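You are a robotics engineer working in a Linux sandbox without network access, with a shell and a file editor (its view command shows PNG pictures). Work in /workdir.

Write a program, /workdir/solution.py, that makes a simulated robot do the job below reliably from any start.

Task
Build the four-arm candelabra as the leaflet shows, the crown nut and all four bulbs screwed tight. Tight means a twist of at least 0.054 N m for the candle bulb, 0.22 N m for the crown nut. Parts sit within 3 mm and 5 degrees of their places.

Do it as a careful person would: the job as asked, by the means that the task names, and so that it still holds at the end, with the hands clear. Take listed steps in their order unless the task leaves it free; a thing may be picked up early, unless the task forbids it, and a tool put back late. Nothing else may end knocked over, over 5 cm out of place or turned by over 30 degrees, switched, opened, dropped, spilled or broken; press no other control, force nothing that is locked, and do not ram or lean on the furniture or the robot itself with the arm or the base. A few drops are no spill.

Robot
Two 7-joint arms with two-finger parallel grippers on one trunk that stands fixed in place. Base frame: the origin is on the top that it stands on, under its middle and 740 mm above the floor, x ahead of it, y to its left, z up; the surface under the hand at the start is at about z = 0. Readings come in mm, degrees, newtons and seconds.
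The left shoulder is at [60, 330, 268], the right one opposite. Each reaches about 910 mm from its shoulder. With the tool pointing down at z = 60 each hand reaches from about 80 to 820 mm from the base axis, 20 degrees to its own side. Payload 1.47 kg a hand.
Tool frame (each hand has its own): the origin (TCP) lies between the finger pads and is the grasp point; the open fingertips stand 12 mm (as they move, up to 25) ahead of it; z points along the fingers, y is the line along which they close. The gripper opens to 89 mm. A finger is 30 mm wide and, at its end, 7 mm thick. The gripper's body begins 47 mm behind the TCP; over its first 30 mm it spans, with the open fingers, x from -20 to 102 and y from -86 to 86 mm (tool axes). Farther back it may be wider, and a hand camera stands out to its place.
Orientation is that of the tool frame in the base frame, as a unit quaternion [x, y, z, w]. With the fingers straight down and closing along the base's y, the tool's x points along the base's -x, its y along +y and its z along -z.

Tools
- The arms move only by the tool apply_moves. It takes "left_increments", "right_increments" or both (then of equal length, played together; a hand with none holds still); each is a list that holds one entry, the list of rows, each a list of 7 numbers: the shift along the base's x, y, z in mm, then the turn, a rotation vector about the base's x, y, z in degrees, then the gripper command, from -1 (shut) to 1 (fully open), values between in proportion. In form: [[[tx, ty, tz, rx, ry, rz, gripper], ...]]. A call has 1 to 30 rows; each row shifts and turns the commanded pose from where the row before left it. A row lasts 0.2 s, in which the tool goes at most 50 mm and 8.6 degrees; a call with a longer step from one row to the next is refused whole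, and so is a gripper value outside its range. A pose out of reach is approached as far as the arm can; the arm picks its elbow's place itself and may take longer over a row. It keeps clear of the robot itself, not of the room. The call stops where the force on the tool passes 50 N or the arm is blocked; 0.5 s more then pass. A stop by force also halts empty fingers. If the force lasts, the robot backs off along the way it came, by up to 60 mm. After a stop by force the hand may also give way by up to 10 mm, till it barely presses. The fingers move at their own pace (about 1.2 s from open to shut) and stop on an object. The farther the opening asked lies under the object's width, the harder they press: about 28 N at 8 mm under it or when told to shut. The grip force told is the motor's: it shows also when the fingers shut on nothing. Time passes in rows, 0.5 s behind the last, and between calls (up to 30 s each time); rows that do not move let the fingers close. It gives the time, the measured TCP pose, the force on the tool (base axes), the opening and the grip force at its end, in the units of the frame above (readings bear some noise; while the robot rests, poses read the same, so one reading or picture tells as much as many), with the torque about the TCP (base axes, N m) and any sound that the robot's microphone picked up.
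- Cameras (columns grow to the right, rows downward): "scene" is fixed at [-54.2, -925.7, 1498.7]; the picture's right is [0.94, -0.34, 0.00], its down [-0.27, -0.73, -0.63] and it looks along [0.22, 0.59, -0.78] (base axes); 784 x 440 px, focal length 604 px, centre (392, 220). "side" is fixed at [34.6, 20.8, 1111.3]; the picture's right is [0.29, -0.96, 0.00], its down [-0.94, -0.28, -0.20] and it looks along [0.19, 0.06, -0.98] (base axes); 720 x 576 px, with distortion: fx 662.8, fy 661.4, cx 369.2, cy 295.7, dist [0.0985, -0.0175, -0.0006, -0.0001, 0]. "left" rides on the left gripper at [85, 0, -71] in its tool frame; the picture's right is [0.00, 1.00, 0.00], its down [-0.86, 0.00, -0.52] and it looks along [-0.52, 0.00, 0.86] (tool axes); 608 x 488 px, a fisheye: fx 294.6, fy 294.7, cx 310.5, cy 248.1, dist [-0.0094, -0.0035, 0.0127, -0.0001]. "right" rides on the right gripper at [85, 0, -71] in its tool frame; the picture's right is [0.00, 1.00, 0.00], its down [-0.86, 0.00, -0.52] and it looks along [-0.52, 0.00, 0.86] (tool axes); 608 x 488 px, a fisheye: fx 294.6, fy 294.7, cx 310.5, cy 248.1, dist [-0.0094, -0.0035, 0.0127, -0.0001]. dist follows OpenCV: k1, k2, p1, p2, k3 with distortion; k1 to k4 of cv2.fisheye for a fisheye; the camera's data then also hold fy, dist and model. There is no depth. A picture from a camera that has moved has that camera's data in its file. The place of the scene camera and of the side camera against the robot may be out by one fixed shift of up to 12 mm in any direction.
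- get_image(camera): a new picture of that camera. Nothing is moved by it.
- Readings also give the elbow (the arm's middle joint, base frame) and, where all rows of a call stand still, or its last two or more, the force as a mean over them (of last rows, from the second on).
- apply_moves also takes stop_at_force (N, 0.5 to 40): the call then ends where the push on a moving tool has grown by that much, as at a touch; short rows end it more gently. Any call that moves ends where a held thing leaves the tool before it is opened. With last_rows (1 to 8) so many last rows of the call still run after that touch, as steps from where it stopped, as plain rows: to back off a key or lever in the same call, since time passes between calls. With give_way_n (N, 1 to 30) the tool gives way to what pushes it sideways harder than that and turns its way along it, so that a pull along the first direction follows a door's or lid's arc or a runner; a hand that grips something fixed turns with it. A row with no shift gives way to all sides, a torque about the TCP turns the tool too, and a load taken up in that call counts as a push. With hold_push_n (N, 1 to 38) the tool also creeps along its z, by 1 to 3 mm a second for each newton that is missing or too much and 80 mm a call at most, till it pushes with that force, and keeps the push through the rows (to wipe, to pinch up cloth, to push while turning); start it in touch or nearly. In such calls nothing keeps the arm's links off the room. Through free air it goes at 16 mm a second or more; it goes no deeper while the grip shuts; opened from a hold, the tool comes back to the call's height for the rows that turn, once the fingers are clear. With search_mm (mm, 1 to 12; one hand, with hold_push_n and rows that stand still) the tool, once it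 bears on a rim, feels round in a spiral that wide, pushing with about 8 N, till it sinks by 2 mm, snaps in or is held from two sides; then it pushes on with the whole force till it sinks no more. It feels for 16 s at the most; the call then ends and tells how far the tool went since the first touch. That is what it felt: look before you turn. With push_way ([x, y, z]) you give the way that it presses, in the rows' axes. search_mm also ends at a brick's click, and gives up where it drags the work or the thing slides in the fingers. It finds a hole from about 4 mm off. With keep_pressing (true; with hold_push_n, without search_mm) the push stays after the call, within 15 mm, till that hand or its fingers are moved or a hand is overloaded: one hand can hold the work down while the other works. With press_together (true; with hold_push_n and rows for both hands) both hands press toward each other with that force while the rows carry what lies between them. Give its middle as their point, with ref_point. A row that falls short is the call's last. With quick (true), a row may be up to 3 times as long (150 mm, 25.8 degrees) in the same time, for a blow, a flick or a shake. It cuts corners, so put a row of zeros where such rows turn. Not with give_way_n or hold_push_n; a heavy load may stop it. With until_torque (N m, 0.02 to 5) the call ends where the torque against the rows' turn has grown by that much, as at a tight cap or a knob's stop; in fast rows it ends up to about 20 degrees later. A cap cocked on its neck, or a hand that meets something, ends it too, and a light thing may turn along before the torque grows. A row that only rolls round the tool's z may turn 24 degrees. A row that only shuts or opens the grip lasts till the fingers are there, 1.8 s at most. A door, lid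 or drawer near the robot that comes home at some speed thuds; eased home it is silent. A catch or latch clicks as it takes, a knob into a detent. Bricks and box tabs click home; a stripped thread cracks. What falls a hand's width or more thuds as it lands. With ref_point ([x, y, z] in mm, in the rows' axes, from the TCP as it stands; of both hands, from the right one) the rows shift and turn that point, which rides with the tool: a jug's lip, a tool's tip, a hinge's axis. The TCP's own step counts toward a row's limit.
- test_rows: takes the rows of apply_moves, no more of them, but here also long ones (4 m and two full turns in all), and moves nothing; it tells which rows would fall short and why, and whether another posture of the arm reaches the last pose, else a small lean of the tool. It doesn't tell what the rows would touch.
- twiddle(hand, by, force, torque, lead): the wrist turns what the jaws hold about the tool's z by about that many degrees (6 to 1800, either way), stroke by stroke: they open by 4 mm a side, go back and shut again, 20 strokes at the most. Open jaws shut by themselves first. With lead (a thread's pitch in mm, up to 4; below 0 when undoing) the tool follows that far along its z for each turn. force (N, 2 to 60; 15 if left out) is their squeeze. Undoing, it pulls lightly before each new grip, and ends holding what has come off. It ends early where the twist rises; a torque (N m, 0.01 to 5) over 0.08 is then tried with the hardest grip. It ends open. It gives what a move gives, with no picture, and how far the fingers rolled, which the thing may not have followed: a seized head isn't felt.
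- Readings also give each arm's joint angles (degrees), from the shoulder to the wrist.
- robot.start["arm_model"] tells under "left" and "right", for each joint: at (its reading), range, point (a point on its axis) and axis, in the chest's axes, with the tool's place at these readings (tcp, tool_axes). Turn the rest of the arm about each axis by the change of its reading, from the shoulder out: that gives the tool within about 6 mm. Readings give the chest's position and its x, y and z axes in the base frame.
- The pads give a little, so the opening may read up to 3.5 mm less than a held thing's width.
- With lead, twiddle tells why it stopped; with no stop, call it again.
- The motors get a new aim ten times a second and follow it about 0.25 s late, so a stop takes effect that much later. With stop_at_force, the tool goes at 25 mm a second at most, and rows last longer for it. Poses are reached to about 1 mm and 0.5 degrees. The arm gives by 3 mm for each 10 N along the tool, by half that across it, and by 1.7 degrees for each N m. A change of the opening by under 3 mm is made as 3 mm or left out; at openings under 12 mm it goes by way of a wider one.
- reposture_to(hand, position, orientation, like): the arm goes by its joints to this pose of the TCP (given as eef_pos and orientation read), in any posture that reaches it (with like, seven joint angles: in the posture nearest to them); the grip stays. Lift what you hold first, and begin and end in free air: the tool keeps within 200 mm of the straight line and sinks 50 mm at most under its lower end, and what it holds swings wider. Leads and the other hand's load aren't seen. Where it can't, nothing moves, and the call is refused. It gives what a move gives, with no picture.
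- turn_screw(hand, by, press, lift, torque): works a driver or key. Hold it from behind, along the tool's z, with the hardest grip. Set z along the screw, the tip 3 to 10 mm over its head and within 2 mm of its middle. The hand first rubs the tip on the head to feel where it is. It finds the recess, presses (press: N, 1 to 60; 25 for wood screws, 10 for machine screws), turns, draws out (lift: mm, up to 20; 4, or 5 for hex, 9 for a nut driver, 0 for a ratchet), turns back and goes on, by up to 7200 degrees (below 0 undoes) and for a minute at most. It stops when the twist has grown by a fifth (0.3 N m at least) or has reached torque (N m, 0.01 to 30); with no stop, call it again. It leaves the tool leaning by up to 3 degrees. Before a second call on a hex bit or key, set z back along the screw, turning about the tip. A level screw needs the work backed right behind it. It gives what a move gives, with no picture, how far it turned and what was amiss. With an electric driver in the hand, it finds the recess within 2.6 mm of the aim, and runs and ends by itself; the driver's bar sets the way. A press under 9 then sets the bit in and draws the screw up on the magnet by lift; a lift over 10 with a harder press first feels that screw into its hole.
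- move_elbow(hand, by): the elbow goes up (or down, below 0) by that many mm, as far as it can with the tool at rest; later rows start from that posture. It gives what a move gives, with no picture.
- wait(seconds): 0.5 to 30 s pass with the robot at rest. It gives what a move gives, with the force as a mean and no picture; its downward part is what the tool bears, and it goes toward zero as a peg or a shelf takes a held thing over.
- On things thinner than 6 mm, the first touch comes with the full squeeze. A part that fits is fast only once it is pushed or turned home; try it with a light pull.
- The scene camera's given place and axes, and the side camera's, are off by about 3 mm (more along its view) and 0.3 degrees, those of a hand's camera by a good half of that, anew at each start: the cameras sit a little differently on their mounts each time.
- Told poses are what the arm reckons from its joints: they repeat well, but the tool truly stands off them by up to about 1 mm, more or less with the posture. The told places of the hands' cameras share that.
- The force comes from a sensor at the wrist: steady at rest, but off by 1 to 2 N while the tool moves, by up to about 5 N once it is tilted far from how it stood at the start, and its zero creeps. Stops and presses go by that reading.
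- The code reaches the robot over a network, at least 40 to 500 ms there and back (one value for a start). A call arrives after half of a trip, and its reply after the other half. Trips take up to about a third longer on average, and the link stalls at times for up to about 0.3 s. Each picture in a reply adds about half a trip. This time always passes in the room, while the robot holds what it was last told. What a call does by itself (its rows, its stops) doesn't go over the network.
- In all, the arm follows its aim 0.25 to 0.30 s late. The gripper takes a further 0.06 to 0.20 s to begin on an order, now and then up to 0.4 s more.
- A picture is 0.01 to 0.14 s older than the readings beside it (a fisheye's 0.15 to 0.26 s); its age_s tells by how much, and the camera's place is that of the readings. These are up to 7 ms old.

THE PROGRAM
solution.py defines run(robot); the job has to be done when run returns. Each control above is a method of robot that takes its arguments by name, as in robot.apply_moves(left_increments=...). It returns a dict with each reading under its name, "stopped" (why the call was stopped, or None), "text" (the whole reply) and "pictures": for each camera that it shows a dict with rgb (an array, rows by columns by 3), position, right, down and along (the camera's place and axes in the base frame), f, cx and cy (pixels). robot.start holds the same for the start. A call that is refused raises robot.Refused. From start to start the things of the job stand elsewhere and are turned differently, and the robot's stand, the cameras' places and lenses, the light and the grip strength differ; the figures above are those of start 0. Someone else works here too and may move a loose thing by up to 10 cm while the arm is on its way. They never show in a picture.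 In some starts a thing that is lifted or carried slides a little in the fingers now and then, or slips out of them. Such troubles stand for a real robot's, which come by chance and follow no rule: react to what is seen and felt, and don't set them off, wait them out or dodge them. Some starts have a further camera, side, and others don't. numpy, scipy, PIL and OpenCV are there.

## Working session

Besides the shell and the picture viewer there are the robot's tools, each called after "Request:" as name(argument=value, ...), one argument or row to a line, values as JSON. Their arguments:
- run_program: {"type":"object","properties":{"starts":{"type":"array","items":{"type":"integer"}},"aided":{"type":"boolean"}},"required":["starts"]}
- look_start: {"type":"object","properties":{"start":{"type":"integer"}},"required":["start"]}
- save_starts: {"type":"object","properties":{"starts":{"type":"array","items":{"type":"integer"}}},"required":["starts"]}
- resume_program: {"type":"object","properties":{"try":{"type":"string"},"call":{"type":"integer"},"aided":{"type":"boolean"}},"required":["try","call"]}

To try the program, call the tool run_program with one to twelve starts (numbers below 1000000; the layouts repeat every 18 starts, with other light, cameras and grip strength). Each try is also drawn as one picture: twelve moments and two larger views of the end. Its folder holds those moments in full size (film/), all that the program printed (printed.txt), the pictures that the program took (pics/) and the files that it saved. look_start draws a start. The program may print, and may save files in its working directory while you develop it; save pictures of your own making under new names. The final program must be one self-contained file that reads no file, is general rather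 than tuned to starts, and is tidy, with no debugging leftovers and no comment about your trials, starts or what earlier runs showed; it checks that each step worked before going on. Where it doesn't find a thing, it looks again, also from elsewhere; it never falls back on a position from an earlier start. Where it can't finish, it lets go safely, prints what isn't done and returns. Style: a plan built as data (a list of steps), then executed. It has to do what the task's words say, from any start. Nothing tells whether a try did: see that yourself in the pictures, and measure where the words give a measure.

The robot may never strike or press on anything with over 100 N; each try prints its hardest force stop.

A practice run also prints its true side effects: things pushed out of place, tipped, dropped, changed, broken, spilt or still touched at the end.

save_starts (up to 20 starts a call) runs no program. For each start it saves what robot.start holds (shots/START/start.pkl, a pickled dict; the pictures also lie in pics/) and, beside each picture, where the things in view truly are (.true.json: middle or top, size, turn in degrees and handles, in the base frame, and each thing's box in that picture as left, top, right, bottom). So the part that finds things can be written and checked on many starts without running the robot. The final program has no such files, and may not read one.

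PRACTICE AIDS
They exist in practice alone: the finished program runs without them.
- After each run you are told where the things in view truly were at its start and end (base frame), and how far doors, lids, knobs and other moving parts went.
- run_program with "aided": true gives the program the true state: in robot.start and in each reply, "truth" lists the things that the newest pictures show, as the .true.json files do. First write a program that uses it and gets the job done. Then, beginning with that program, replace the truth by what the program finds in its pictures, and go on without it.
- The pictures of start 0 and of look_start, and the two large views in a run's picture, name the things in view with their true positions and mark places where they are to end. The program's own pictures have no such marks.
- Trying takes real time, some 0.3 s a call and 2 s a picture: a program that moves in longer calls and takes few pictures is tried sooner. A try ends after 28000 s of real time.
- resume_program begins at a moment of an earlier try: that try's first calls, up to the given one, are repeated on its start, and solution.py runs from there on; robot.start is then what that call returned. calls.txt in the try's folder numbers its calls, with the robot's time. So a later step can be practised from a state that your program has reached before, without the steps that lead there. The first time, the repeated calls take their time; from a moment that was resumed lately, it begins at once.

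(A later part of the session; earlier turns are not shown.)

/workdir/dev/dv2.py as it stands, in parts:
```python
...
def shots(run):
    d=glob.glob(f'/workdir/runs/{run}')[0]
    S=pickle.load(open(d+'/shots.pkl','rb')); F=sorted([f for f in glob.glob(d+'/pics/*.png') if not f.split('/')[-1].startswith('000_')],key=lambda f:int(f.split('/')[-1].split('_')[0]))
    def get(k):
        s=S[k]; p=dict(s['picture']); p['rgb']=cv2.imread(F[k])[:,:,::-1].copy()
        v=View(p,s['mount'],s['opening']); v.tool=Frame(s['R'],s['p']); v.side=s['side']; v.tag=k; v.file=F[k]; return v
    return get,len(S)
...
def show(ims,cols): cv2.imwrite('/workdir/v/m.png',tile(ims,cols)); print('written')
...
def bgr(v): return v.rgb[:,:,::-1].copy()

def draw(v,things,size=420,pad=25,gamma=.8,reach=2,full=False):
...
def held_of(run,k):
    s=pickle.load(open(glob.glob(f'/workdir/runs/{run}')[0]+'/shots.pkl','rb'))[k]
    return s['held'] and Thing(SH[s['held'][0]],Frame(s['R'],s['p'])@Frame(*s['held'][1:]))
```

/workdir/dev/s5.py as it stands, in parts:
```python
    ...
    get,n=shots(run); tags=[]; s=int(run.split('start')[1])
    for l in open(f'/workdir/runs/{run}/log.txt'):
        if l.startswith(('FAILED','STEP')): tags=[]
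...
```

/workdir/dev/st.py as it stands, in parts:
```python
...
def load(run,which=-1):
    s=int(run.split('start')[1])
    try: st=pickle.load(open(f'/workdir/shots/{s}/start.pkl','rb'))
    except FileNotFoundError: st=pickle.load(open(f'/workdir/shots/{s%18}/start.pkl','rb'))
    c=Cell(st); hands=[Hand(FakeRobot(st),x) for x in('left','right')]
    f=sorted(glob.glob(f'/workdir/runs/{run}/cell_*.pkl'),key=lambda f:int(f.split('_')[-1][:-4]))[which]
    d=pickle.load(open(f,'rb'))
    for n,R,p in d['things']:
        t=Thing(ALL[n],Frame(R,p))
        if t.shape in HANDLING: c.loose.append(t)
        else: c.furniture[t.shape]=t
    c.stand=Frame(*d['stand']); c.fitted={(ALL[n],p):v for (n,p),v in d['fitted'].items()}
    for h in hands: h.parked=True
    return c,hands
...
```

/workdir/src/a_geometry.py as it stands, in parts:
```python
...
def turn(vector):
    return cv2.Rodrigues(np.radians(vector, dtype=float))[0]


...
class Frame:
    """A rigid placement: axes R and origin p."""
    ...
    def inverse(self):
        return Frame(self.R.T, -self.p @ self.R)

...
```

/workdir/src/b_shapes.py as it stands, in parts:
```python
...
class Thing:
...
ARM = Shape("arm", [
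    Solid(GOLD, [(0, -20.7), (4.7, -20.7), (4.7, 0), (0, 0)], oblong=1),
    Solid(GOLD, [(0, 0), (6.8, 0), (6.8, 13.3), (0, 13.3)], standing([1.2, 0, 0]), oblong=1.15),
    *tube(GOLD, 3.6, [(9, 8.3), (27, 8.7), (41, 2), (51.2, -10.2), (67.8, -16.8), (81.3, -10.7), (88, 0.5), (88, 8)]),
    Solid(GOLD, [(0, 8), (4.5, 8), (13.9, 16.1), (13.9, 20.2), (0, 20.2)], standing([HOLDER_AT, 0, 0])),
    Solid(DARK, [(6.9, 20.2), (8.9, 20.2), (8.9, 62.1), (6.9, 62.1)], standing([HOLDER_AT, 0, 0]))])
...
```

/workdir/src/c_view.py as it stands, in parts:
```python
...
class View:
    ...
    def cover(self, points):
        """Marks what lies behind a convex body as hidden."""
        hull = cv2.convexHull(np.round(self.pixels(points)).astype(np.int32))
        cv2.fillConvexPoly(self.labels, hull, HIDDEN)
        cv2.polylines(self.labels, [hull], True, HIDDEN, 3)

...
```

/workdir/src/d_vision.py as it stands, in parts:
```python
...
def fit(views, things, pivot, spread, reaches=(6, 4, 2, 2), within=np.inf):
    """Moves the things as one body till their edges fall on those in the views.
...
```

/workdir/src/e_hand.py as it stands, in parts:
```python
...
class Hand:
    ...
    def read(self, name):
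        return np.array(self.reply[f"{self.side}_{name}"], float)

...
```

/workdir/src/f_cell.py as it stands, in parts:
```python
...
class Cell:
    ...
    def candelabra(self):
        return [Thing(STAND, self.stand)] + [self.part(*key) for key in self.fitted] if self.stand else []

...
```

```bash
cd /workdir; awk '/STEP set in arm 3 0/{f=1} f{print} /STEP set in arm 3 1/{exit}' runs/031_start14/log.txt | awk '/SET arm 2/{f=1} f{print} /TRACK/{n++} n==2{exit}' | grep -v "repos" | sed -e "s/{'head pan[^}]*}//" -e "s/'push_way': \[0, 0, -1\]//" | cut -c1-260; cd dev; python3 - <<'E'
from dv2 import *
import re
L=open('/workdir/runs/031_start14/log.txt').read()
i=L.index('STEP set in arm 4 3'); k=[int(x) for x in re.findall(r'# pic (\d+)',L[i:])[:2]]
get,n=shots('031_start14'); t=Thing(ARM,Frame(turn([-89.1,-4.9,-2.]),[247.9,-289.1,7.5]))
ims=[draw(get(j),[t],500,60) for j in k]
im=cv2.imread('/workdir/runs/031_start8/film.png'); print(im.shape)
L=open('/workdir/runs/031_start8/log.txt').read()
i=L.index('DROPPED crown'); k=[int(x) for x in re.findall(r'# pic (\d+)',L[i:])[:12]]
get,n=shots('031_start8')
ims+=[cv2.resize(bgr(get(j)),(500,500)) for j in (k[1],k[3],k[8],k[10])]
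show(ims,3)
E
```

```text
SET arm 2 [319.5 243.5 110.5 158.1   0.    0.8] 4.77
   . 715.1 l apply [710.7 416.  217.3 131.5   0.4   1.1] F [ 0.7 -0.2 -2.4] Mz 0.0 w 14.0 j [-11  40   5  62  -2  78 -55]  
   . 723.2 l apply [264.4 265.8 183.9 158.3   0.1   0.9] F [ 0.6 -0.8 -1.8] Mz 0.0 w 14.0 j [ 17 -56   0 166   0  69  -5]  
   # pic 78
   GAUGE 78 arm 0.48 [-0.1 -0.  -0. ] [-0.1 -0.  -0. ]
   TRACK 0.76 [ 0.  -0.3  0. ] -0.02
   SIGHT 0.76 [ 0. -0.  0.]
   . 726.0 l apply [319.3 243.1 153.2 158.3  -0.7   0.8] F [ 0.7 -0.9 -1.9] Mz 0.0 w 14.0 j [ 17 -36   2 162   1  53  -4]  
   # pic 79
   GAUGE 79 arm 0.6 [ 0.1 -0.   0. ] [ 0.1 -0.   0. ]
   SIGHT 0.76 [-0.1 -0.1  0. ]
   . 728.8 l apply [319.5 243.6 135.5 157.9  -1.    1.1] F [ 0.8 -1.1 -1.6] Mz 0.0 w 14.0 j [ 17 -34   2 164   0  49  -4]  
   . 730.8 l apply [320.3 243.2 130.8 157.9  -1.    1.1] F [ 0.9 -0.6 -0.9] Mz 0.01 w 14.0 j [ 17 -33   2 164   0  48  -4] {'stop_at_force': 2.5} {'stopped': "stopped in row 7 (left hand): the force on the tool changed by as much as was asked; the commanded po
   TOUCH [ 1.5  0.2 20.4]
   . 732.9 l apply [320.5 243.  130.7 157.9  -1.    1.4] F [-1.  -0.4  7. ] Mz 0.0 w 14.0 j [ 17 -33   2 164   0  48  -4] {'give_way_n': 1.5, 'hold_push_n': 7, } 
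   PRESSED [ 1.9 -0.  20.3]
   . 738.6 l apply [318.8 240.1 130.3 157.9  -1.4   1.2] F [ 0.2 -0.4 -0.6] Mz 0.01 w 14.0 j [ 17 -33   3 164   0  48  -3] {'search_mm': 2.5, 'hold_push_n': 7, } {'stopped': 'stopped in row 3 (left hand): it sank and bears again, or is held from two sides; the
   SEARCHED [ 0.2 -2.7 19.9]
   . 740.1 l apply [321.1 243.2 135.5 158.3  -1.1   1. ] F [ 1.  -0.8 -2.3] Mz 0.0 w 14.0 j [ 17 -33   2 163   0  49  -3]  
   . 742.1 l apply [321.5 243.1 130.6 158.3  -1.1   1. ] F [ 1.  -0.8 -0.8] Mz 0.0 w 14.0 j [ 17 -33   2 164   0  48  -3] {'stop_at_force': 2.5} {'stopped': "stopped in row 6 (left hand): the force on the tool changed by as much as was asked; the commanded pos
   TOUCH [ 2.7  0.3 20.2]
   . 744.1 l apply [322.1 243.  130.3 158.3  -1.    1.2] F [-1.1  0.   7.3] Mz -0.01 w 14.0 j [ 17 -33   2 164   0  48  -3] {'give_way_n': 1.5, 'hold_push_n': 7, } 
   PRESSED [ 3.4  0.1 19.9]
   . 762.4 l apply [316.  243.5 118.7 158.   -1.5   0.7] F [ 3.  -1.7 -2.2] Mz 0.02 w 14.0 j [ 17 -32   3 166   0  46  -3] {'search_mm': 2.5, 'hold_push_n': 7, } {'stopped': 'stopped in row 3 (left hand): it sank and bears again, or is held from two sides; the
   SEARCHED [-2.8  0.8  8.3]
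   . 764.3 l apply [319.9 244.3 135.3 158.   -0.9   1.2] F [ 1.1 -0.9 -1.4] Mz 0.0 w 14.0 j [ 17 -34   2 164   1  49  -4]  
   . 766.3 l apply [320.2 244.3 130.1 158.   -0.9   1.2] F [ 0.5 -0.4 -0.5] Mz 0.0 w 14.0 j [ 17 -33   2 164   1  48  -4] {'stop_at_force': 2.5} {'stopped': "stopped in row 7 (left hand): the force on the tool changed by as much as was asked; the commanded pos
   TOUCH [ 1.5  1.3 19.7]
   . 768.4 l apply [320.7 244.1 130.  158.   -1.    1.6] F [-1.3 -0.2  7.4] Mz 0.0 w 14.0 j [ 17 -33   2 164   1  47  -4] {'give_way_n': 1.5, 'hold_push_n': 7, } 
   PRESSED [ 2.1  1.1 19.7]
   . 777.2 l apply [314.  243.3 121.9 157.9  -2.2   2.5] F [ 1.9 -0.8  0.1] Mz 0.04 w 14.0 j [ 17 -35   4 167   0  45  -2] {'search_mm': 2.5, 'hold_push_n': 7, } {'stopped': 'stopped in row 3 (left hand): it sank and bears again, or is held from two sides; the
   SEARCHED [-4.   0.6 11.7]
FAILED set in arm 3 the arm did not go in
   . 778.4 l apply [313.9 243.4 121.9 157.9  -2.2   2.5] F [ 0.8 -0.6 -1. ] Mz 0.01 w 14.0 j [ 17 -35   4 167   0  45  -2] {'stop_at_force': 8} {'stopped': "stopped in row 3 (left hand): the force on the tool changed by as much as was asked; the commanded pose
   . 779.9 l apply [313.9 243.4 121.9 157.9  -2.2   2.5] F [ 0.7 -0.7 -1. ] Mz 0.0 w 34.4 j [ 17 -35   4 167   0  45  -2]  
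   . 781.2 l apply [319.6 243.2 153.3 157.9  -2.2   2.5] F [ 0.6 -0.5 -0.9] Mz 0.0 w 34.4 j [ 17 -38   4 163   0  52  -3]  
   . 782.9 l apply [319.6 243.1 153.1 157.9  -2.2   2.5] F [ 0.8 -0.6 -0.9] Mz 0.0 w 88.8 j [ 17 -38   4 163   0  52  -3]  
   . 784.7 l apply [319.4 243.1 329.4 157.9  -2.2   2.5] F [ 0.7 -0.9 -1. ] Mz 0.0 w 88.8 j [ 16 -43   3 137   0  84  -4]  
   . 792.7 l apply [209.6 589.2 329.7 259.8   0.1  20.2] F [ 1.2 -0.8 -0.5] Mz 0.06 w 88.8 j [-54 -52   0 147 -10  67  28]  
   # pic 80
   . 794.0 l apply [217.3 602.5 330.3 259.9   0.   20.1] F [ 1.  -0.8 -1.1] Mz 0.04 w 88.8 j [-54 -48   0 145 -10  66  28]  
   . 799.7 l apply [378.6 415.5 329.8 215.2  -0.1  20. ] F [ 0.6 -0.5 -1. ] Mz 0.03 w 88.8 j [-11 -45   1 143  -8  64  28]  
   # pic 81
   . 804.0 l apply [557.9 373.5 329.9 205.1  -0.3  20. ] F [ 0.8 -0.6 -0.7] Mz 0.03 w 88.8 j [ 13 -10 -14 117 -13  55  30]  
   # pic 82
   . 810.5 l apply [466.5  95.1 329.9 170.2   0.1  19.9] F [ 0.7 -0.5 -0.8] Mz 0.01 w 88.8 j [ 35 -16  -1 123 -10  55  28]  
   # pic 83
   . 816.3 l apply [332.3 230.9 330.3 179.8  -0.   20. ] F [ 1.1 -0.7 -0.7] Mz 0.03 w 88.8 j [ 28 -54  -1 148 -10  69  29]  
   # pic 84
   . 817.5 l apply [355.5 222.7 330.1 179.8  -0.2  19.9] F [ 0.7 -0.3 -0.5] Mz 0.01 w 88.8 j [ 28 -48  -1 145 -11  66  29]  
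   . 822.2 l apply [226.6  92.3 330.  144.8  -0.1  20. ] F [ 0.9 -0.4 -0.7] Mz -0.02 w 88.8 j [ 58 -54   2 148  -6  68  26]  
   # pic 85
   . 823.3 r apply [ 323.4 -234.   330.1  -70.    -0.    -0.2] F [ 0.5 -0.2  0.5] Mz -0.02 w 88.8 j [ 22 -39  -1 134  -1  85 -89]  
   . 824.4 l apply [240.5  72.5 329.9 144.8  -0.1  19.9] F [ 1.  -0.7 -0.6] Mz 0.0 w 88.8 j [ 57 -48   3 145  -7  65  26]  
   . 833.3 l apply [274.1 509.9 330.  239.7   0.   -0.2] F [ 0.7 -0.6 -0.3] Mz 0.0 w 88.8 j [-40 -39   0 134   0  85  20]  
   . 838.9 r apply [ 466.2  -95.5  329.9 -170.3   -0.1   20.4] F [ 0.3 -0.2  0.2] Mz -0.03 w 88.8 j [ 31 -16   2 124  -9  54  27]  
   # pic 86
   . 843.2 r apply [ 333.  -230.6  329.6 -179.9   -0.2   19.9] F [ 0.9 -0.2  0.7] Mz -0.04 w 88.8 j [ 28 -54  -1 148 -10  69  29]  
   # pic 87
   . 844.5 r apply [ 355.4 -222.8  329.9 -180.    -0.2   19.8] F [0.4 0.1 0.7] Mz -0.06 w 88.8 j [ 27 -48  -1 145 -10  66  29]  
   . 849.1 r apply [ 226.1  -92.6  329.9 -145.1    0.    20. ] F [0.3 0.3 0.8] Mz -0.04 w 88.8 j [ 57 -54   3 148  -6  68  26]  
   # pic 88
   TRACK 0.68 [-1.7  0.9  0. ] 0.01
(1000, 1280, 3)
written
```

View /workdir/v/m.png

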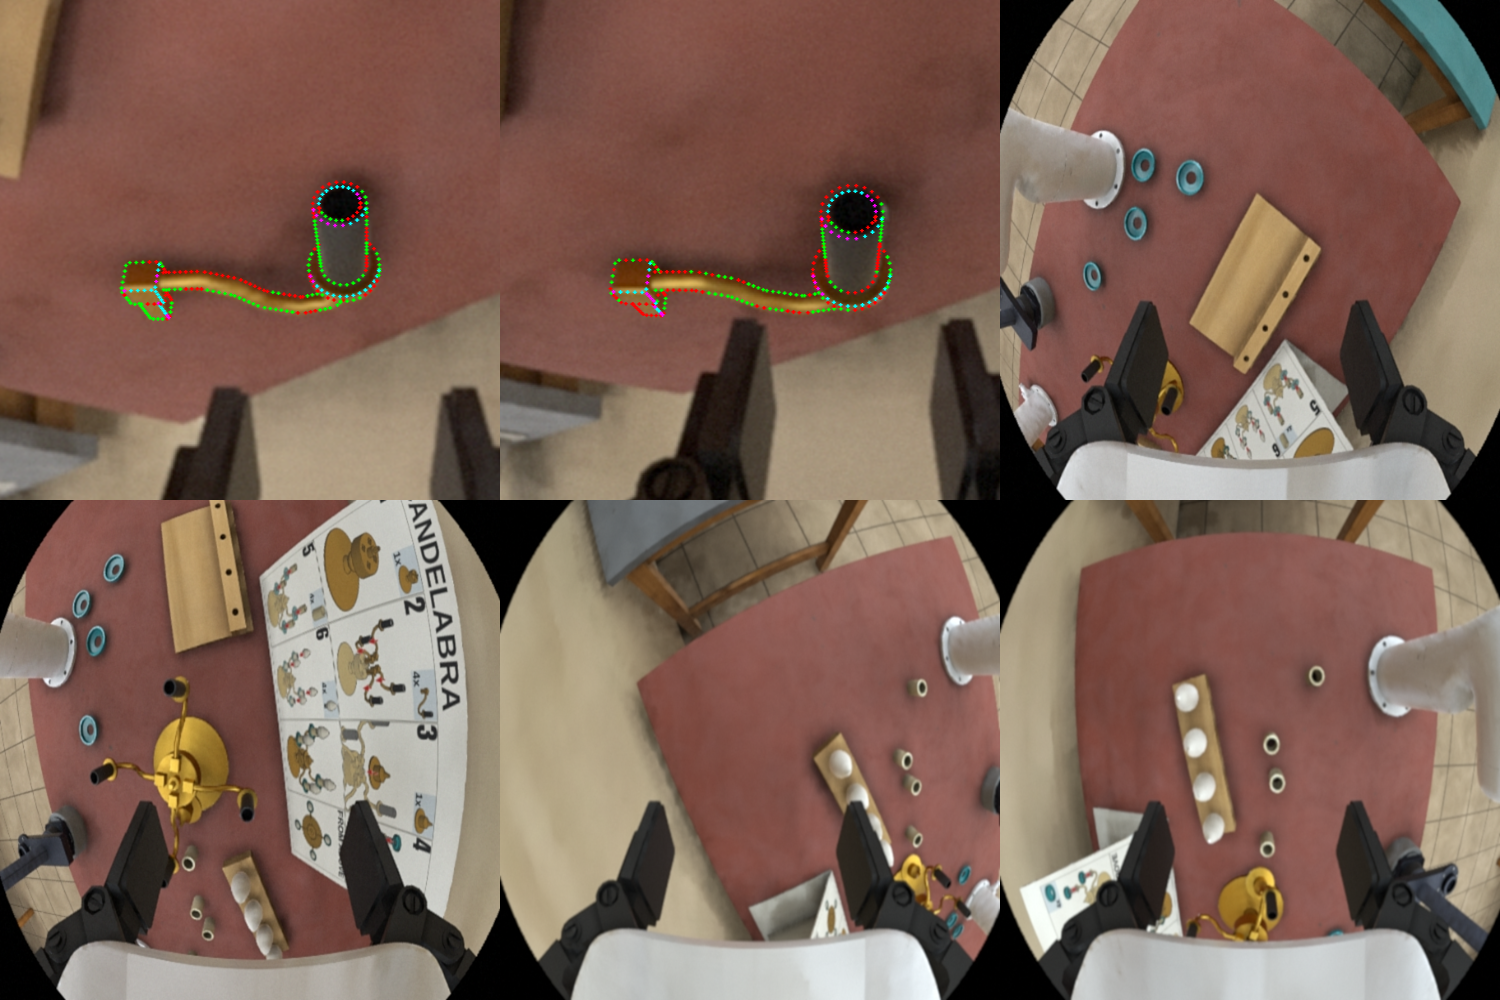

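```bash
cd /workdir; grep -v "^   \. \|# pic" runs/031_start2/log.txt | awk '/DROPPED bulb/{f=1} f{print} /STEP screw bulb 3 tight 2/{exit}' | grep -v "sleeve\|SURVEY\|TWIDD\|MEASURE\|unreach" | cut -c1-120 | head -90; cat runs/02[2-8]*/log.txt runs/030*/log.txt | python3 -c "
import sys,re,collections,numpy as np
D=collections.defaultdict(list); prev=''
for l in sys.stdin:
    if l.startswith(('STEP','FAILED')): prev=l
    m=re.match(r'   STAYED (.*) ([\d.]+) ([\d.]+) \[(.*)\]',l)
    if m and prev.startswith('STEP') and float(m[2])>.48: D[m[1]].append([float(m[2]),float(m[3]),*map(float,m[4].split())])
np.set_printoptions(precision=2,suppress=True)
for k,v in D.items(): v=np.array(v); print(k,len(v),'found',np.percentile(v[:,0],[0,2,50]),'dz',np.percentile(v[:,4],[0,2,50,98,100]),'xy',np.percentile(np.hypot(v[:,2],v[:,3]),[50,98,100]))
"
```

```text
DROPPED bulb [283.4  67.  198.2]
FAILED set in bulb 1 the bulb slipped out of the fingers
   TRACK 0.71 [-0.5  0.2  0. ] 0.06
   STAYED bulb 0.19 0.26 [-4.5  0.3 -2.2]
   STAYED bulb 0.19 0.06 [0.1 3.6 1. ]
   STAYED bulb 0.29 0.21 [ 2.  -2.4  1.5]
   STAYED bulb 0.21 0.14 [-1.2 -2.3  0.7]
   TRACES bulb [240  43  18   4   3   2   2   2]
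   LOCATE bulb 0.84 [115.2 153.9  18.8] 94.6 0.86
STEP set in bulb 1 1
TAKE bulb right [ 462.5 -187.3   51. ] [ 462.4 -187.3   65.7  -77.6    0.2    0.5] 26.22 
   GAUGE 290 bulb 0.83 [-0.   0.1  0. ] [-0.1  0.  -0. ]
SET bulb 0 [416.2  51.9 188.3   0.7  -0.4  -0.7] 0.1
   GAUGE 291 bulb 0.84 [ 0. -0.  0.] [ 0.2  0.  -0. ]
   TRACK 0.35 [-4.4  2.4  0. ] -0.11
FAILED set in bulb 1 the candelabra is not where it was
   TRACK 0.58 [-2.2 -0.8  0. ] 0.1
STEP set in bulb 1 2
SET bulb 0 [414.7  50.8 188.3   0.8   0.2  -1.1] 0.13
   GAUGE 298 bulb 0.86 [-0. -0.  0.] [0.1 0.  0. ]
   TRACK 0.01 [-8.8  3.1  0. ] -0.02
FAILED set in bulb 1 the candelabra is not where it was
   TOUCH [ 0.5 -0.3 12.8]
   PRESSED [ 0.3 -0.9  1.1]
   TRACK 0.17 [-14.2   4.6   0. ] 0.06
   TRACK 0.75 [-0.3  0.1  0. ] -0.1
STEP set in bulb 1 3
TAKE bulb right [ 463.1 -187.3   51. ] [ 463.  -187.2   65.7 -284.9   -0.3    0.3] 26.74 
   GAUGE 313 bulb 0.89 [ 0.3 -0.   0. ] [-0.1  0.   0. ]
SET bulb 1 [418.1  52.6 187.9   1.1  -0.6  -0.5] 0.09
   GAUGE 314 bulb 0.88 [-0. -0.  0.] [-0.1 -0.  -0. ]
   TRACK 0.88 [-0.5 -0.6  0. ] 0.17
   SIGHT 0.88 [0.1 0.1 0. ]
   GAUGE 315 bulb 0.85 [-0.1  0.   0. ] [-0.  0.  0.]
   SIGHT 0.89 [0.2 0.2 0. ]
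   TOUCH [ 1.1 -0.4  8.1]
   STROKE [1.2 0.9 5.7]
STEP screw bulb 1 tight 0
   STAYED bulb 0.86 0.46 [ 0.9  0.1 -0.5]
STEP set in bulb 2 0
TAKE bulb right [ 454.7 -306.8   51. ] [ 454.7 -306.8   65.7  -75.     0.     0. ] 26.38 
   GAUGE 319 bulb 0.83 [-0.5 -0.  -0. ] [-0.3 -0.   0. ]
SET bulb 2 [281.6 127.7 188.   16.4  -0.7  -0.4] 0.12
DROPPED bulb [ 474.2 -201.7  258. ]
FAILED set in bulb 2 the bulb slipped out of the fingers
   TRACK 0.75 [1.1 0.  0. ] -0.22
   STAYED bulb 0.25 0.16 [-1.  -0.1 -2.2]
   STAYED bulb 0.19 0.05 [ 0.4  1.2 -2.5]
   STAYED bulb 0.32 0.21 [-0.9  0.4  0.9]
   TRACES bulb [330   3   2   1   1   0]
   LOCATE bulb 0.84 [ 280.8 -460.5   19. ] 89.66 1.17
STEP set in bulb 2 1
TAKE bulb right [ 457.6 -247.3   51. ] [ 457.4 -247.4   65.7 -240.1   -0.7   -0. ] 26.96 
   GAUGE 332 bulb 0.74 [-0.4 -0.1  0. ] [ 0.2 -0.  -0. ]
SET bulb 2 [282.2 126.8 188.1  15.8   0.2  -0.7] 0.13
   GAUGE 333 bulb 0.86 [ 0.   0.1 -0. ] [-0.1  0.   0. ]
   TRACK 0.8 [-1.   0.5  0. ] 0.04
   SIGHT 0.54 [-0.2  0.4  0. ]
   GAUGE 334 bulb 0.88 [0. 0. 0.] [ 0.1  0.  -0. ]
   SIGHT 0.6 [-0.3  0.4  0. ]
   TOUCH [1.1 0.5 7.6]
   STROKE [-0.2  1.5  5.2]
STEP screw bulb 2 tight 0
   STAYED bulb 0.83 0.85 [ 0.5 -0.5 -0.5]
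STEP set in bulb 3 0
TAKE bulb right [ 280.8 -460.5   17.8] [ 284.1 -458.8   32.7 -154.3    0.   -34.7] 35.3 
   GAUGE 338 bulb 0.15 [ 0.2 -0.   0. ] [-0.1 -0.  -0. ]
   SLID 0.47 [-0.   0.1  2.1] [0.  6.4 0. ]
SET bulb 3 [223.2  -2.5 179.3  15.9  -0.   48.7] 4.91
   GAUGE 339 bulb 0.74 [-0.  -0.1  0. ] [0. 0. 0.]
   TRACK 0.75 [ 0.3 -0.1  0. ] 0.21
   SIGHT 0.88 [ 0.1 -0.1  0. ]
   GAUGE 340 bulb 0.62 [-0.1 -0.  -0. ] [0.1 0.  0. ]
   SLID 0.73 [-0.4 -0.   4.2] [-0. 20. -0.]
FAILED set in bulb 3 the bulb has moved between the fingers
   TRACK 0.73 [ 1.1 -0.4  0. ] -0.26
STEP set in bulb 3 1
SET bulb 3 [221.4  -4.3 185.7  15.9  -0.   28.7] 2.92
   GAUGE 347 bulb 0.8 [-0.  -0.1  0. ] [ 0. -0.  0.]
   TRACK 0.84 [-1.1  0.2  0. ] 0.05
   SIGHT 0.88 [ 0.4 -0.3  0. ]
   GAUGE 348 bulb 0.8 [ 0.2 -0.   0. ] [-0.1 -0.  -0. ]
   SIGHT 0.87 [ 0.4 -0.2  0. ]
   TOUCH [1.  0.1 4.9]
   STAYED bulb 0.62 0.39 [-1.1  0.3 -2.4]
STEP screw bulb 3 tight 0
   TRACK 0.68 [-0.1  0.2  0. ] 0.1
   SIGHT 0.64 [ 0.2 -0.1  0. ]
FAILED screw bulb 3 tight the fingers did not close on the part
   TRACK 0.68 [ 0.7 -0.1  0. ] -0.26
arm 82 found [0.51 0.54 0.68] dz [-1.3  -1.3  -0.75  0.24  0.5 ] xy [0.95 1.72 1.87]
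crown nut 21 found [0.58 0.6  0.77] dz [-0.7  -0.38  1.2   2.2   2.2 ] xy [0.36 1.06 1.3 ]
drip cup 60 found [0.59 0.62 0.7 ] dz [-0.5  -0.48  0.1   0.88  1.1 ] xy [1.   1.87 2.42]
sleeve 59 found [0.71 0.76 0.88] dz [-0.2  -0.07  0.7   1.4   1.4 ] xy [0.61 1.51 1.62]
bulb 57 found [0.7  0.76 0.86] dz [-1.   -0.48  0.5   1.46  1.7 ] xy [1.   2.61 2.69]
```

```bash
cd /workdir; for s in 1 3; do grep -v "^   \. \|# pic" runs/031_start$s/log.txt | grep -B7 -A7 "bulb did not stay" | cut -c1-140; done; echo; grep -v "^   \. \|# pic" runs/031_start2/log.txt | grep -B6 "not made out" | cut -c1-120; grep -h "no sleeve is in reach" -B3 runs/031_start[3478]/log.txt | grep -v "^   \. " | cut -c1-100 | head -20; grep -h "SURVEY" runs/031_start7/log.txt | tail -5 | grep -o "('sleeve'[^)]*)[^)]*)" | tr '\n' ' '
```

```text
   TOUCH [-0.6  0.3 14.2]
   PRESSED [-1.1  0.3  8.5]
   STROKE [-0.5 -0.2  5.5]
STEP screw bulb 1 tight 0
   TWIDDLED 2.65 the twist at the wrist rose to the torque asked for 803.0
   TWIDDLED 2.55 the twist at the wrist rose to the torque asked for 1.0
   STAYED bulb 0.44 0.73 [ 2.4 -4.6  1.3]
FAILED screw bulb 1 tight the bulb did not stay on its seat
   TRACK 0.18 [-12.3  -5.6   0. ] -0.96
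   TRACK 0.74 [ 0.6 -0.4  0. ] 0.69
   STAYED bulb 0.78 0.86 [-0.2 -2.9 -4.1]
   TRACES bulb [18  4  2  1  1  1  1  1]
SURVEY [('leaflet', array([600. ,   0. , 134.7]), 0), ('arm rack', array([395., 304.,  23.]), 165), ('bulb rack', array([ 423., -298.,   14.
STEP screw bulb 1 tight 1
   TRACK 0.77 [0.5 0.  0. ] -0.06
   SIGHT 0.9 [-2.5 -0.5  0. ]
   TOUCH [0.1 0.8 8.2]
   STROKE [-0.6  0.5  5.9]
STEP screw bulb 3 tight 0
   TWIDDLED 0.79 the twist at the wrist rose to the torque asked for 804.0
   TWIDDLED 0.69 the twist at the wrist rose to the torque asked for 1.0
   STAYED bulb 0.05 0.59 [-0.9  2.5 -1. ]
FAILED screw bulb 3 tight the bulb did not stay on its seat
   TRACK 0.25 [7.1 5.7 0. ] -0.2
   TRACK 0.76 [-0.  -0.5  0. ] -0.16
   STAYED bulb 0.23 0.2 [-1.3 -0.4  0.8]
   STAYED bulb 0.79 0.83 [-0.  -0.  -3.5]
   TRACES bulb [30 15  4  2  1  1  1  1]
SURVEY [('leaflet', array([550. ,  50. , 134.7]), 0), ('arm rack', array([360., 283.,  23.]), -177), ('bulb rack', array([ 381., -228.,   14
STEP screw bulb 3 tight 1

TAKE arm right [380.7 170.1  14.6] [397.5 132.9  32.9 -44.    0.    0. ] 24.88 Grip(point=array([74.4,  3.2,  4.3]), wid
   MEASURE 0.71 [411.8 212.8  15.8] [ 63.7 -80.6 -79.2]
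   MEASURE 0.69 [412.1 213.   15.3] [ 63.  -80.5 -79.2]
   GAUGE 57 arm 0.22 [ 0.8 -0.3  0. ] [ 0.2 -0.  -0. ]
   SLID 0.34 [1.  0.2 1.1] [-0.1 -2.7  0. ]
   ASIDE 58 0.22 [-1.1 -0.   0. ] [-0.   4.7  0. ]
FAILED set in arm 4 the arm was not made out between the fingers
   TRACK 0.68 [-0.5 -1.   0. ] -0.1
SURVEY [('leaflet', array([590. ,   0. , 134.7]), 0), ('arm rack', array([409., 269.,  23.]), -177), ('bulb rack', array
STEP set in arm 4 2
   ASIDE 65 0.26 [-1.  -0.  -0.4] [0.  3.6 0. ]
FAILED set in arm 4 the arm was not made out between the fingers
   TRACK 0.75 [-0.3 -0.1  0. ] 0.18
SURVEY [('leaflet', array([550. ,  50. , 134.7]), 0), ('arm rack', array([360., 283.,  23.]), 180), 
STEP set on sleeve 4 1
FAILED set on sleeve 4 no sleeve is in reach
--
   TRACK 0.8 [-0.1  0.4  0. ] -0.02
SURVEY [('leaflet', array([540. ,  50. , 134.7]), 0), ('arm rack', array([360., 283.,  23.]), -177),
STEP set on sleeve 4 2
FAILED set on sleeve 4 no sleeve is in reach
--
   TRACK 0.77 [-0.5 -0.1  0. ] -0.22
SURVEY [('leaflet', array([550. ,   0. , 134.7]), 0), ('arm rack', array([346., 304.,  23.]), 174), 
STEP set on sleeve 4 1
FAILED set on sleeve 4 no sleeve is in reach
--
   # pic 194
   STAYED sleeve 0.86 0.92 [-0.4  0.2  0.7]
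STEP set on sleeve 4 0
FAILED set on sleeve 4 no sleeve is in reach
('sleeve', array([ 452.9, -134.6,   19.1]), -1) ('sleeve', array([ 345.4, -313.4,   19.1]), 1) ('sleeve', array([ 210.6, -283.5,   19.1]), 0) ('sleeve', array([ 386.8, -117.2,   19.1]), 0) ('sleeve', array([240. , -64.6, 126.7]), -142) ('sleeve', array([ 346.5, -313.3,   19.1]), 1) ('sleeve', array([ 211.4, -283.6,   19.1]), 1) ('sleeve', array([ 572.9, -128. ,   19.1]), 0) ('sleeve', array([239.6, -64.7, 126.7]), -142) ('sleeve', array([410.8,  70.2, 126.7]), 38) ('sleeve', array([392.6, -82.8, 126.7]), -52) ('sleeve', array([489.1,  16.6,  12.6]), -3) ('sleeve', array([239.9, -63.9, 126.7]), -142) ('sleeve', array([411.1,  70.9, 126.7]), 38) ('sleeve', array([392.9, -82.1, 126.7]), -52) ('sleeve', array([173.6, 569.1,  14.1]), 124) ('sleeve', array([239.6, -64.5, 126.7]), -142) ('sleeve', array([411.1,  70. , 126.7]), 38) ('sleeve', array([392.6, -83. , 126.7]), -52) ('sleeve', array([258.1,  88.5, 126.7]), 128) 
```

```bash
cd /workdir; grep -n -B12 "FAILED screw bulb 3 tight the bulb did not stay" runs/031_start3/log.txt | sed -e "s/{'head pan[^}]*}//" | cut -c1-200; grep -B8 "TRACK 0.01" runs/031_start2/log.txt | cut -c1-150; cd dev; python3 - <<'E'
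from st import *
import re
def near_cell(run,k):
    fs=sorted(glob.glob(f'/workdir/runs/{run}/cell_*.pkl'),key=lambda f:int(f.split('_')[-1][:-4]))
    return load(run,max(i for i,f in enumerate(fs) if int(f.split('_')[-1][:-4])<=k))[0]
ims=[]
get,n=shots('031_start2')
for k in (291,298): c=near_cell('031_start2',k); ims.append(draw(get(k),c.candelabra(),500,full=True))
for run,key in (('031_start3','FAILED screw bulb 3'),('031_start1','FAILED screw bulb 1')):
    L=open(f'/workdir/runs/{run}/log.txt').read(); i=L.index(key); k=int(re.findall(r'# pic (\d+)',L[:i])[-1])
    get,n=shots(run); c=near_cell(run,k); print(k,c.stand.p,c.stand.yaw)
    ims+=[draw(get(k),c.candelabra(),500,full=True),draw(get(k+4),c.candelabra(),500)]
show(ims,3)
E
```

```text
2307-   TWIDDLED 0.79 the twist at the wrist rose to the torque asked for 804.0
2308-   . 3939.7 r twidd [ 228.3  -48.6  187.8 -129.9   -0.3   -1.5] F [-0.5  0.2  0.1] Mz -0.01 w 51.2 j [ 36 -26  22 147  11  60  -1] {'by': 1080, 'lead': 2.8, 'torque': 0.1} {'stopped': 'the twist 
2309-   TWIDDLED 0.69 the twist at the wrist rose to the torque asked for 1.0
2310-   . 3941.2 r apply [ 228.3  -48.6  187.7 -129.9   -0.3   -1.5] F [-0.3 -0.1  0. ] Mz 0.0 w 55.1 j [ 36 -26  22 147  11  60  -1]  
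2311-   . 3942.2 r apply [ 228.3  -48.6  187.7 -127.9   -0.3   -1.5] F [-0.5  0.5  0.3] Mz -0.01 w 55.1 j [ 36 -26  21 147  11  60  -2]  
2312-   . 3943.4 r apply [ 232.5  -49.5  187.6 -127.9   -0.1   -0.1] F [-0.5  0.   0.2] Mz -0.01 w 55.1 j [ 36 -27  21 148  11  58  -3]  
2313-   . 3945.0 r apply [ 230.1  -47.8  188.5 -127.6   -0.1   -0.1] F [-5.6  2.4  1.9] Mz 0.07 w 34.3 j [ 36 -27  21 148  11  58  -3]  
2314-   . 3946.8 r apply [ 229.9  -47.8  188.4 -127.6   -0.1   -0.1] F [-0.4 -0.2  0.4] Mz 0.0 w 55.1 j [ 36 -27  21 148  11  58  -3]  
2315-   . 3948.2 r apply [ 232.2  -49.   207.8 -127.6   -0.2   -0.1] F [-0.1  0.   0.3] Mz -0.01 w 55.1 j [ 36 -28  20 145  11  62  -3]  
2316-   . 3950.0 r apply [ 232.1  -48.9  247.8 -128.    -0.1    0.2] F [-0.2 -0.1  0.5] Mz -0.01 w 55.1 j [ 36 -30  19 140  10  69  -3]  
2317-   # pic 308
2318-   STAYED bulb 0.05 0.59 [-0.9  2.5 -1. ]
2319:FAILED screw bulb 3 tight the bulb did not stay on its seat
   . 3311.6 r repos [ 369.5 -463.5  330.   -67.8   -0.1   -0.2] F [ 0.   0.5 -0.5] Mz 0.02 w 34.8 j [ -21  -28   -2  126   -1   81 -134] {'position': 
   . 3313.7 r repos [ 450.5 -377.5  330.1  -50.8    0.2   -0.5] F [ 0.   0.5 -0.6] Mz 0.01 w 34.8 j [  -2  -17   -4  118   -2   79 -135] {'position': 
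   . 3315.0 r repos [ 503.7 -254.9  330.1  -33.5    0.2   -0.8] F [-0.4  0.3 -0.6] Mz 0.02 w 34.8 j [  17   -6   -7  107   -1   78 -136] {'position': 
   . 3316.2 r repos [ 514.  -106.3  329.5  -16.3    0.1   -0.6] F [ 0.   0.1 -0.6] Mz 0.04 w 34.8 j [  24    5    2   95   -1   80 -137] {'position': 
   . 3317.6 r repos [473.   51.4 330.3   0.7   0.3  -1. ] F [-0.3  0.3 -0.3] Mz 0.02 w 34.8 j [  34   17   11   79   -4   83 -136] {'position': [473.5
   . 3320.1 r apply [473.9  51.9 256.2   0.8   0.2  -1. ] F [-0.5  0.4 -0.9] Mz 0.03 w 34.8 j [  33   17   12   91   -4   71 -135]  {'head pan, tilt':
   # pic 298
   GAUGE 298 bulb 0.86 [-0. -0.  0.] [0.1 0.  0. ]
   TRACK 0.01 [-8.8  3.1  0. ] -0.02
308 [297.28  36.63  -0.36] -38.25770849328118
341 [332.22 -13.27  -0.98] -30.825288687647515
written
```

View /workdir/v/m.png

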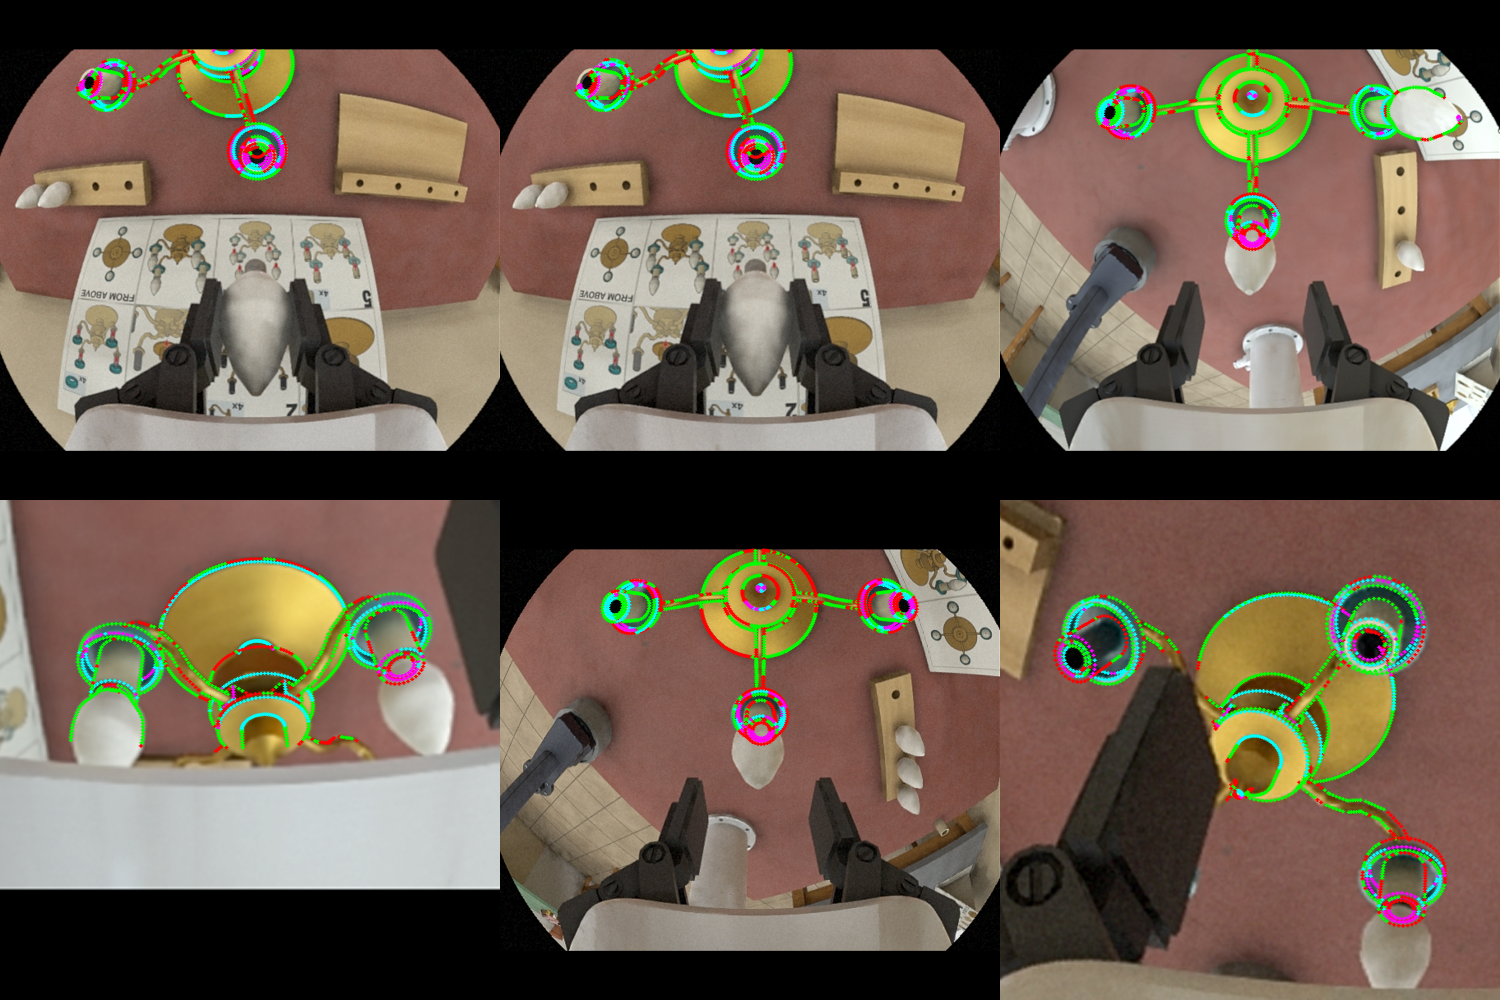

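```bash
cd /workdir; grep -v "^   \. " runs/031_start3/log.txt | awk '/DROPPED bulb/{n++} n==2{print} /STEP screw bulb 3 tight 1/{exit}' | grep "TRACK\|SIGHT\|STEP\|SET" | cut -c1-100; cat runs/02[5-8]*/log.txt runs/03*/log.txt | grep TRACK | python3 -c "
import sys,re,numpy as np
v=np.array([[float(m[1]),*map(float,m[2].split()),float(m[3])] for m in (re.match(r'   TRACK (\S+) \[(.*)\] (\S+)',l) for l in sys.stdin)])
d=np.hypot(v[:,1],v[:,2]); print(len(v),np.percentile(v[:,0],[1,5,50]),np.percentile(d,[50,90,99])); np.set_printoptions(suppress=True); print(v[(d>3)&(v[:,0]>.4)])
"; cd dev; cat > tr.py <<'E'
from st import *
def near_cell(run,k):
    fs=sorted(glob.glob(f'/workdir/runs/{run}/cell_*.pkl'),key=lambda f:int(f.split('_')[-1][:-4]))
    return load(run,max(i for i,f in enumerate(fs) if int(f.split('_')[-1][:-4])<=k))[0]
if __name__=='__main__':
  get,n=shots('031_start2')
  for k in (291,298):
    c=near_cell('031_start2',k); v=get(k); h=held_of('031_start2',k)
    for s in h.shape.solids: v.cover(h.frame(s.edges[::5,0]))
    for reaches in ((8,),(8,5),(8,5,3,2),(3,2)):
        m,f=fit([v],c.candelabra(),c.stand,[3,3,0,0,0,1],reaches); print(k,reaches,round(f,2),(c.stand.inverse()@m@c.stand).p,round(m.yaw,2))
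    print(c.stand.R@c.stand.R.T-np.eye(3),np.linalg.det(c.stand.R))
E
python3 tr.py
```

```text
   TRACK 0.8 [-0.2 -0.5  0. ] 0.0
STEP set in bulb 3 1
SET bulb 3 [229.8 -48.9 187.9   6.8   0.8   0.1] 0.2
   TRACK 0.71 [0.8 0.9 0. ] 0.47
   SIGHT 0.87 [-2.5 -0.5  0. ]
   SIGHT 0.9 [-2.5 -0.5  0. ]
STEP screw bulb 3 tight 0
   TRACK 0.25 [7.1 5.7 0. ] -0.2
   TRACK 0.76 [-0.  -0.5  0. ] -0.16
STEP screw bulb 3 tight 1
635 [0.4002 0.64   0.76  ] [0.60827625 1.51920261 4.26535921]
[]
291 (8,) 0.74 [-2.47  1.44  0.  ] 0.18
291 (8, 5) 0.69 [-2.75  1.58  0.  ] 0.17
291 (8, 5, 3, 2) 0.35 [-4.37  2.44  0.  ] -0.11
291 (3, 2) 0.48 [-3.34  1.82  0.  ] 0.08
[[ 0. -0.  0.]
 [-0.  0.  0.]
 [ 0.  0.  0.]] 1.0034144229816326
298 (8,) 0.72 [-2.5   1.29  0.  ] 0.19
298 (8, 5) 0.68 [-2.82  1.46  0.  ] 0.18
298 (8, 5, 3, 2) 0.35 [-4.63  2.29  0.  ] -0.11
298 (3, 2) 0.49 [-3.3   1.78  0.  ] -0.02
[[ 0. -0.  0.]
 [-0.  0.  0.]
 [ 0.  0.  0.]] 1.0034144229816326
```

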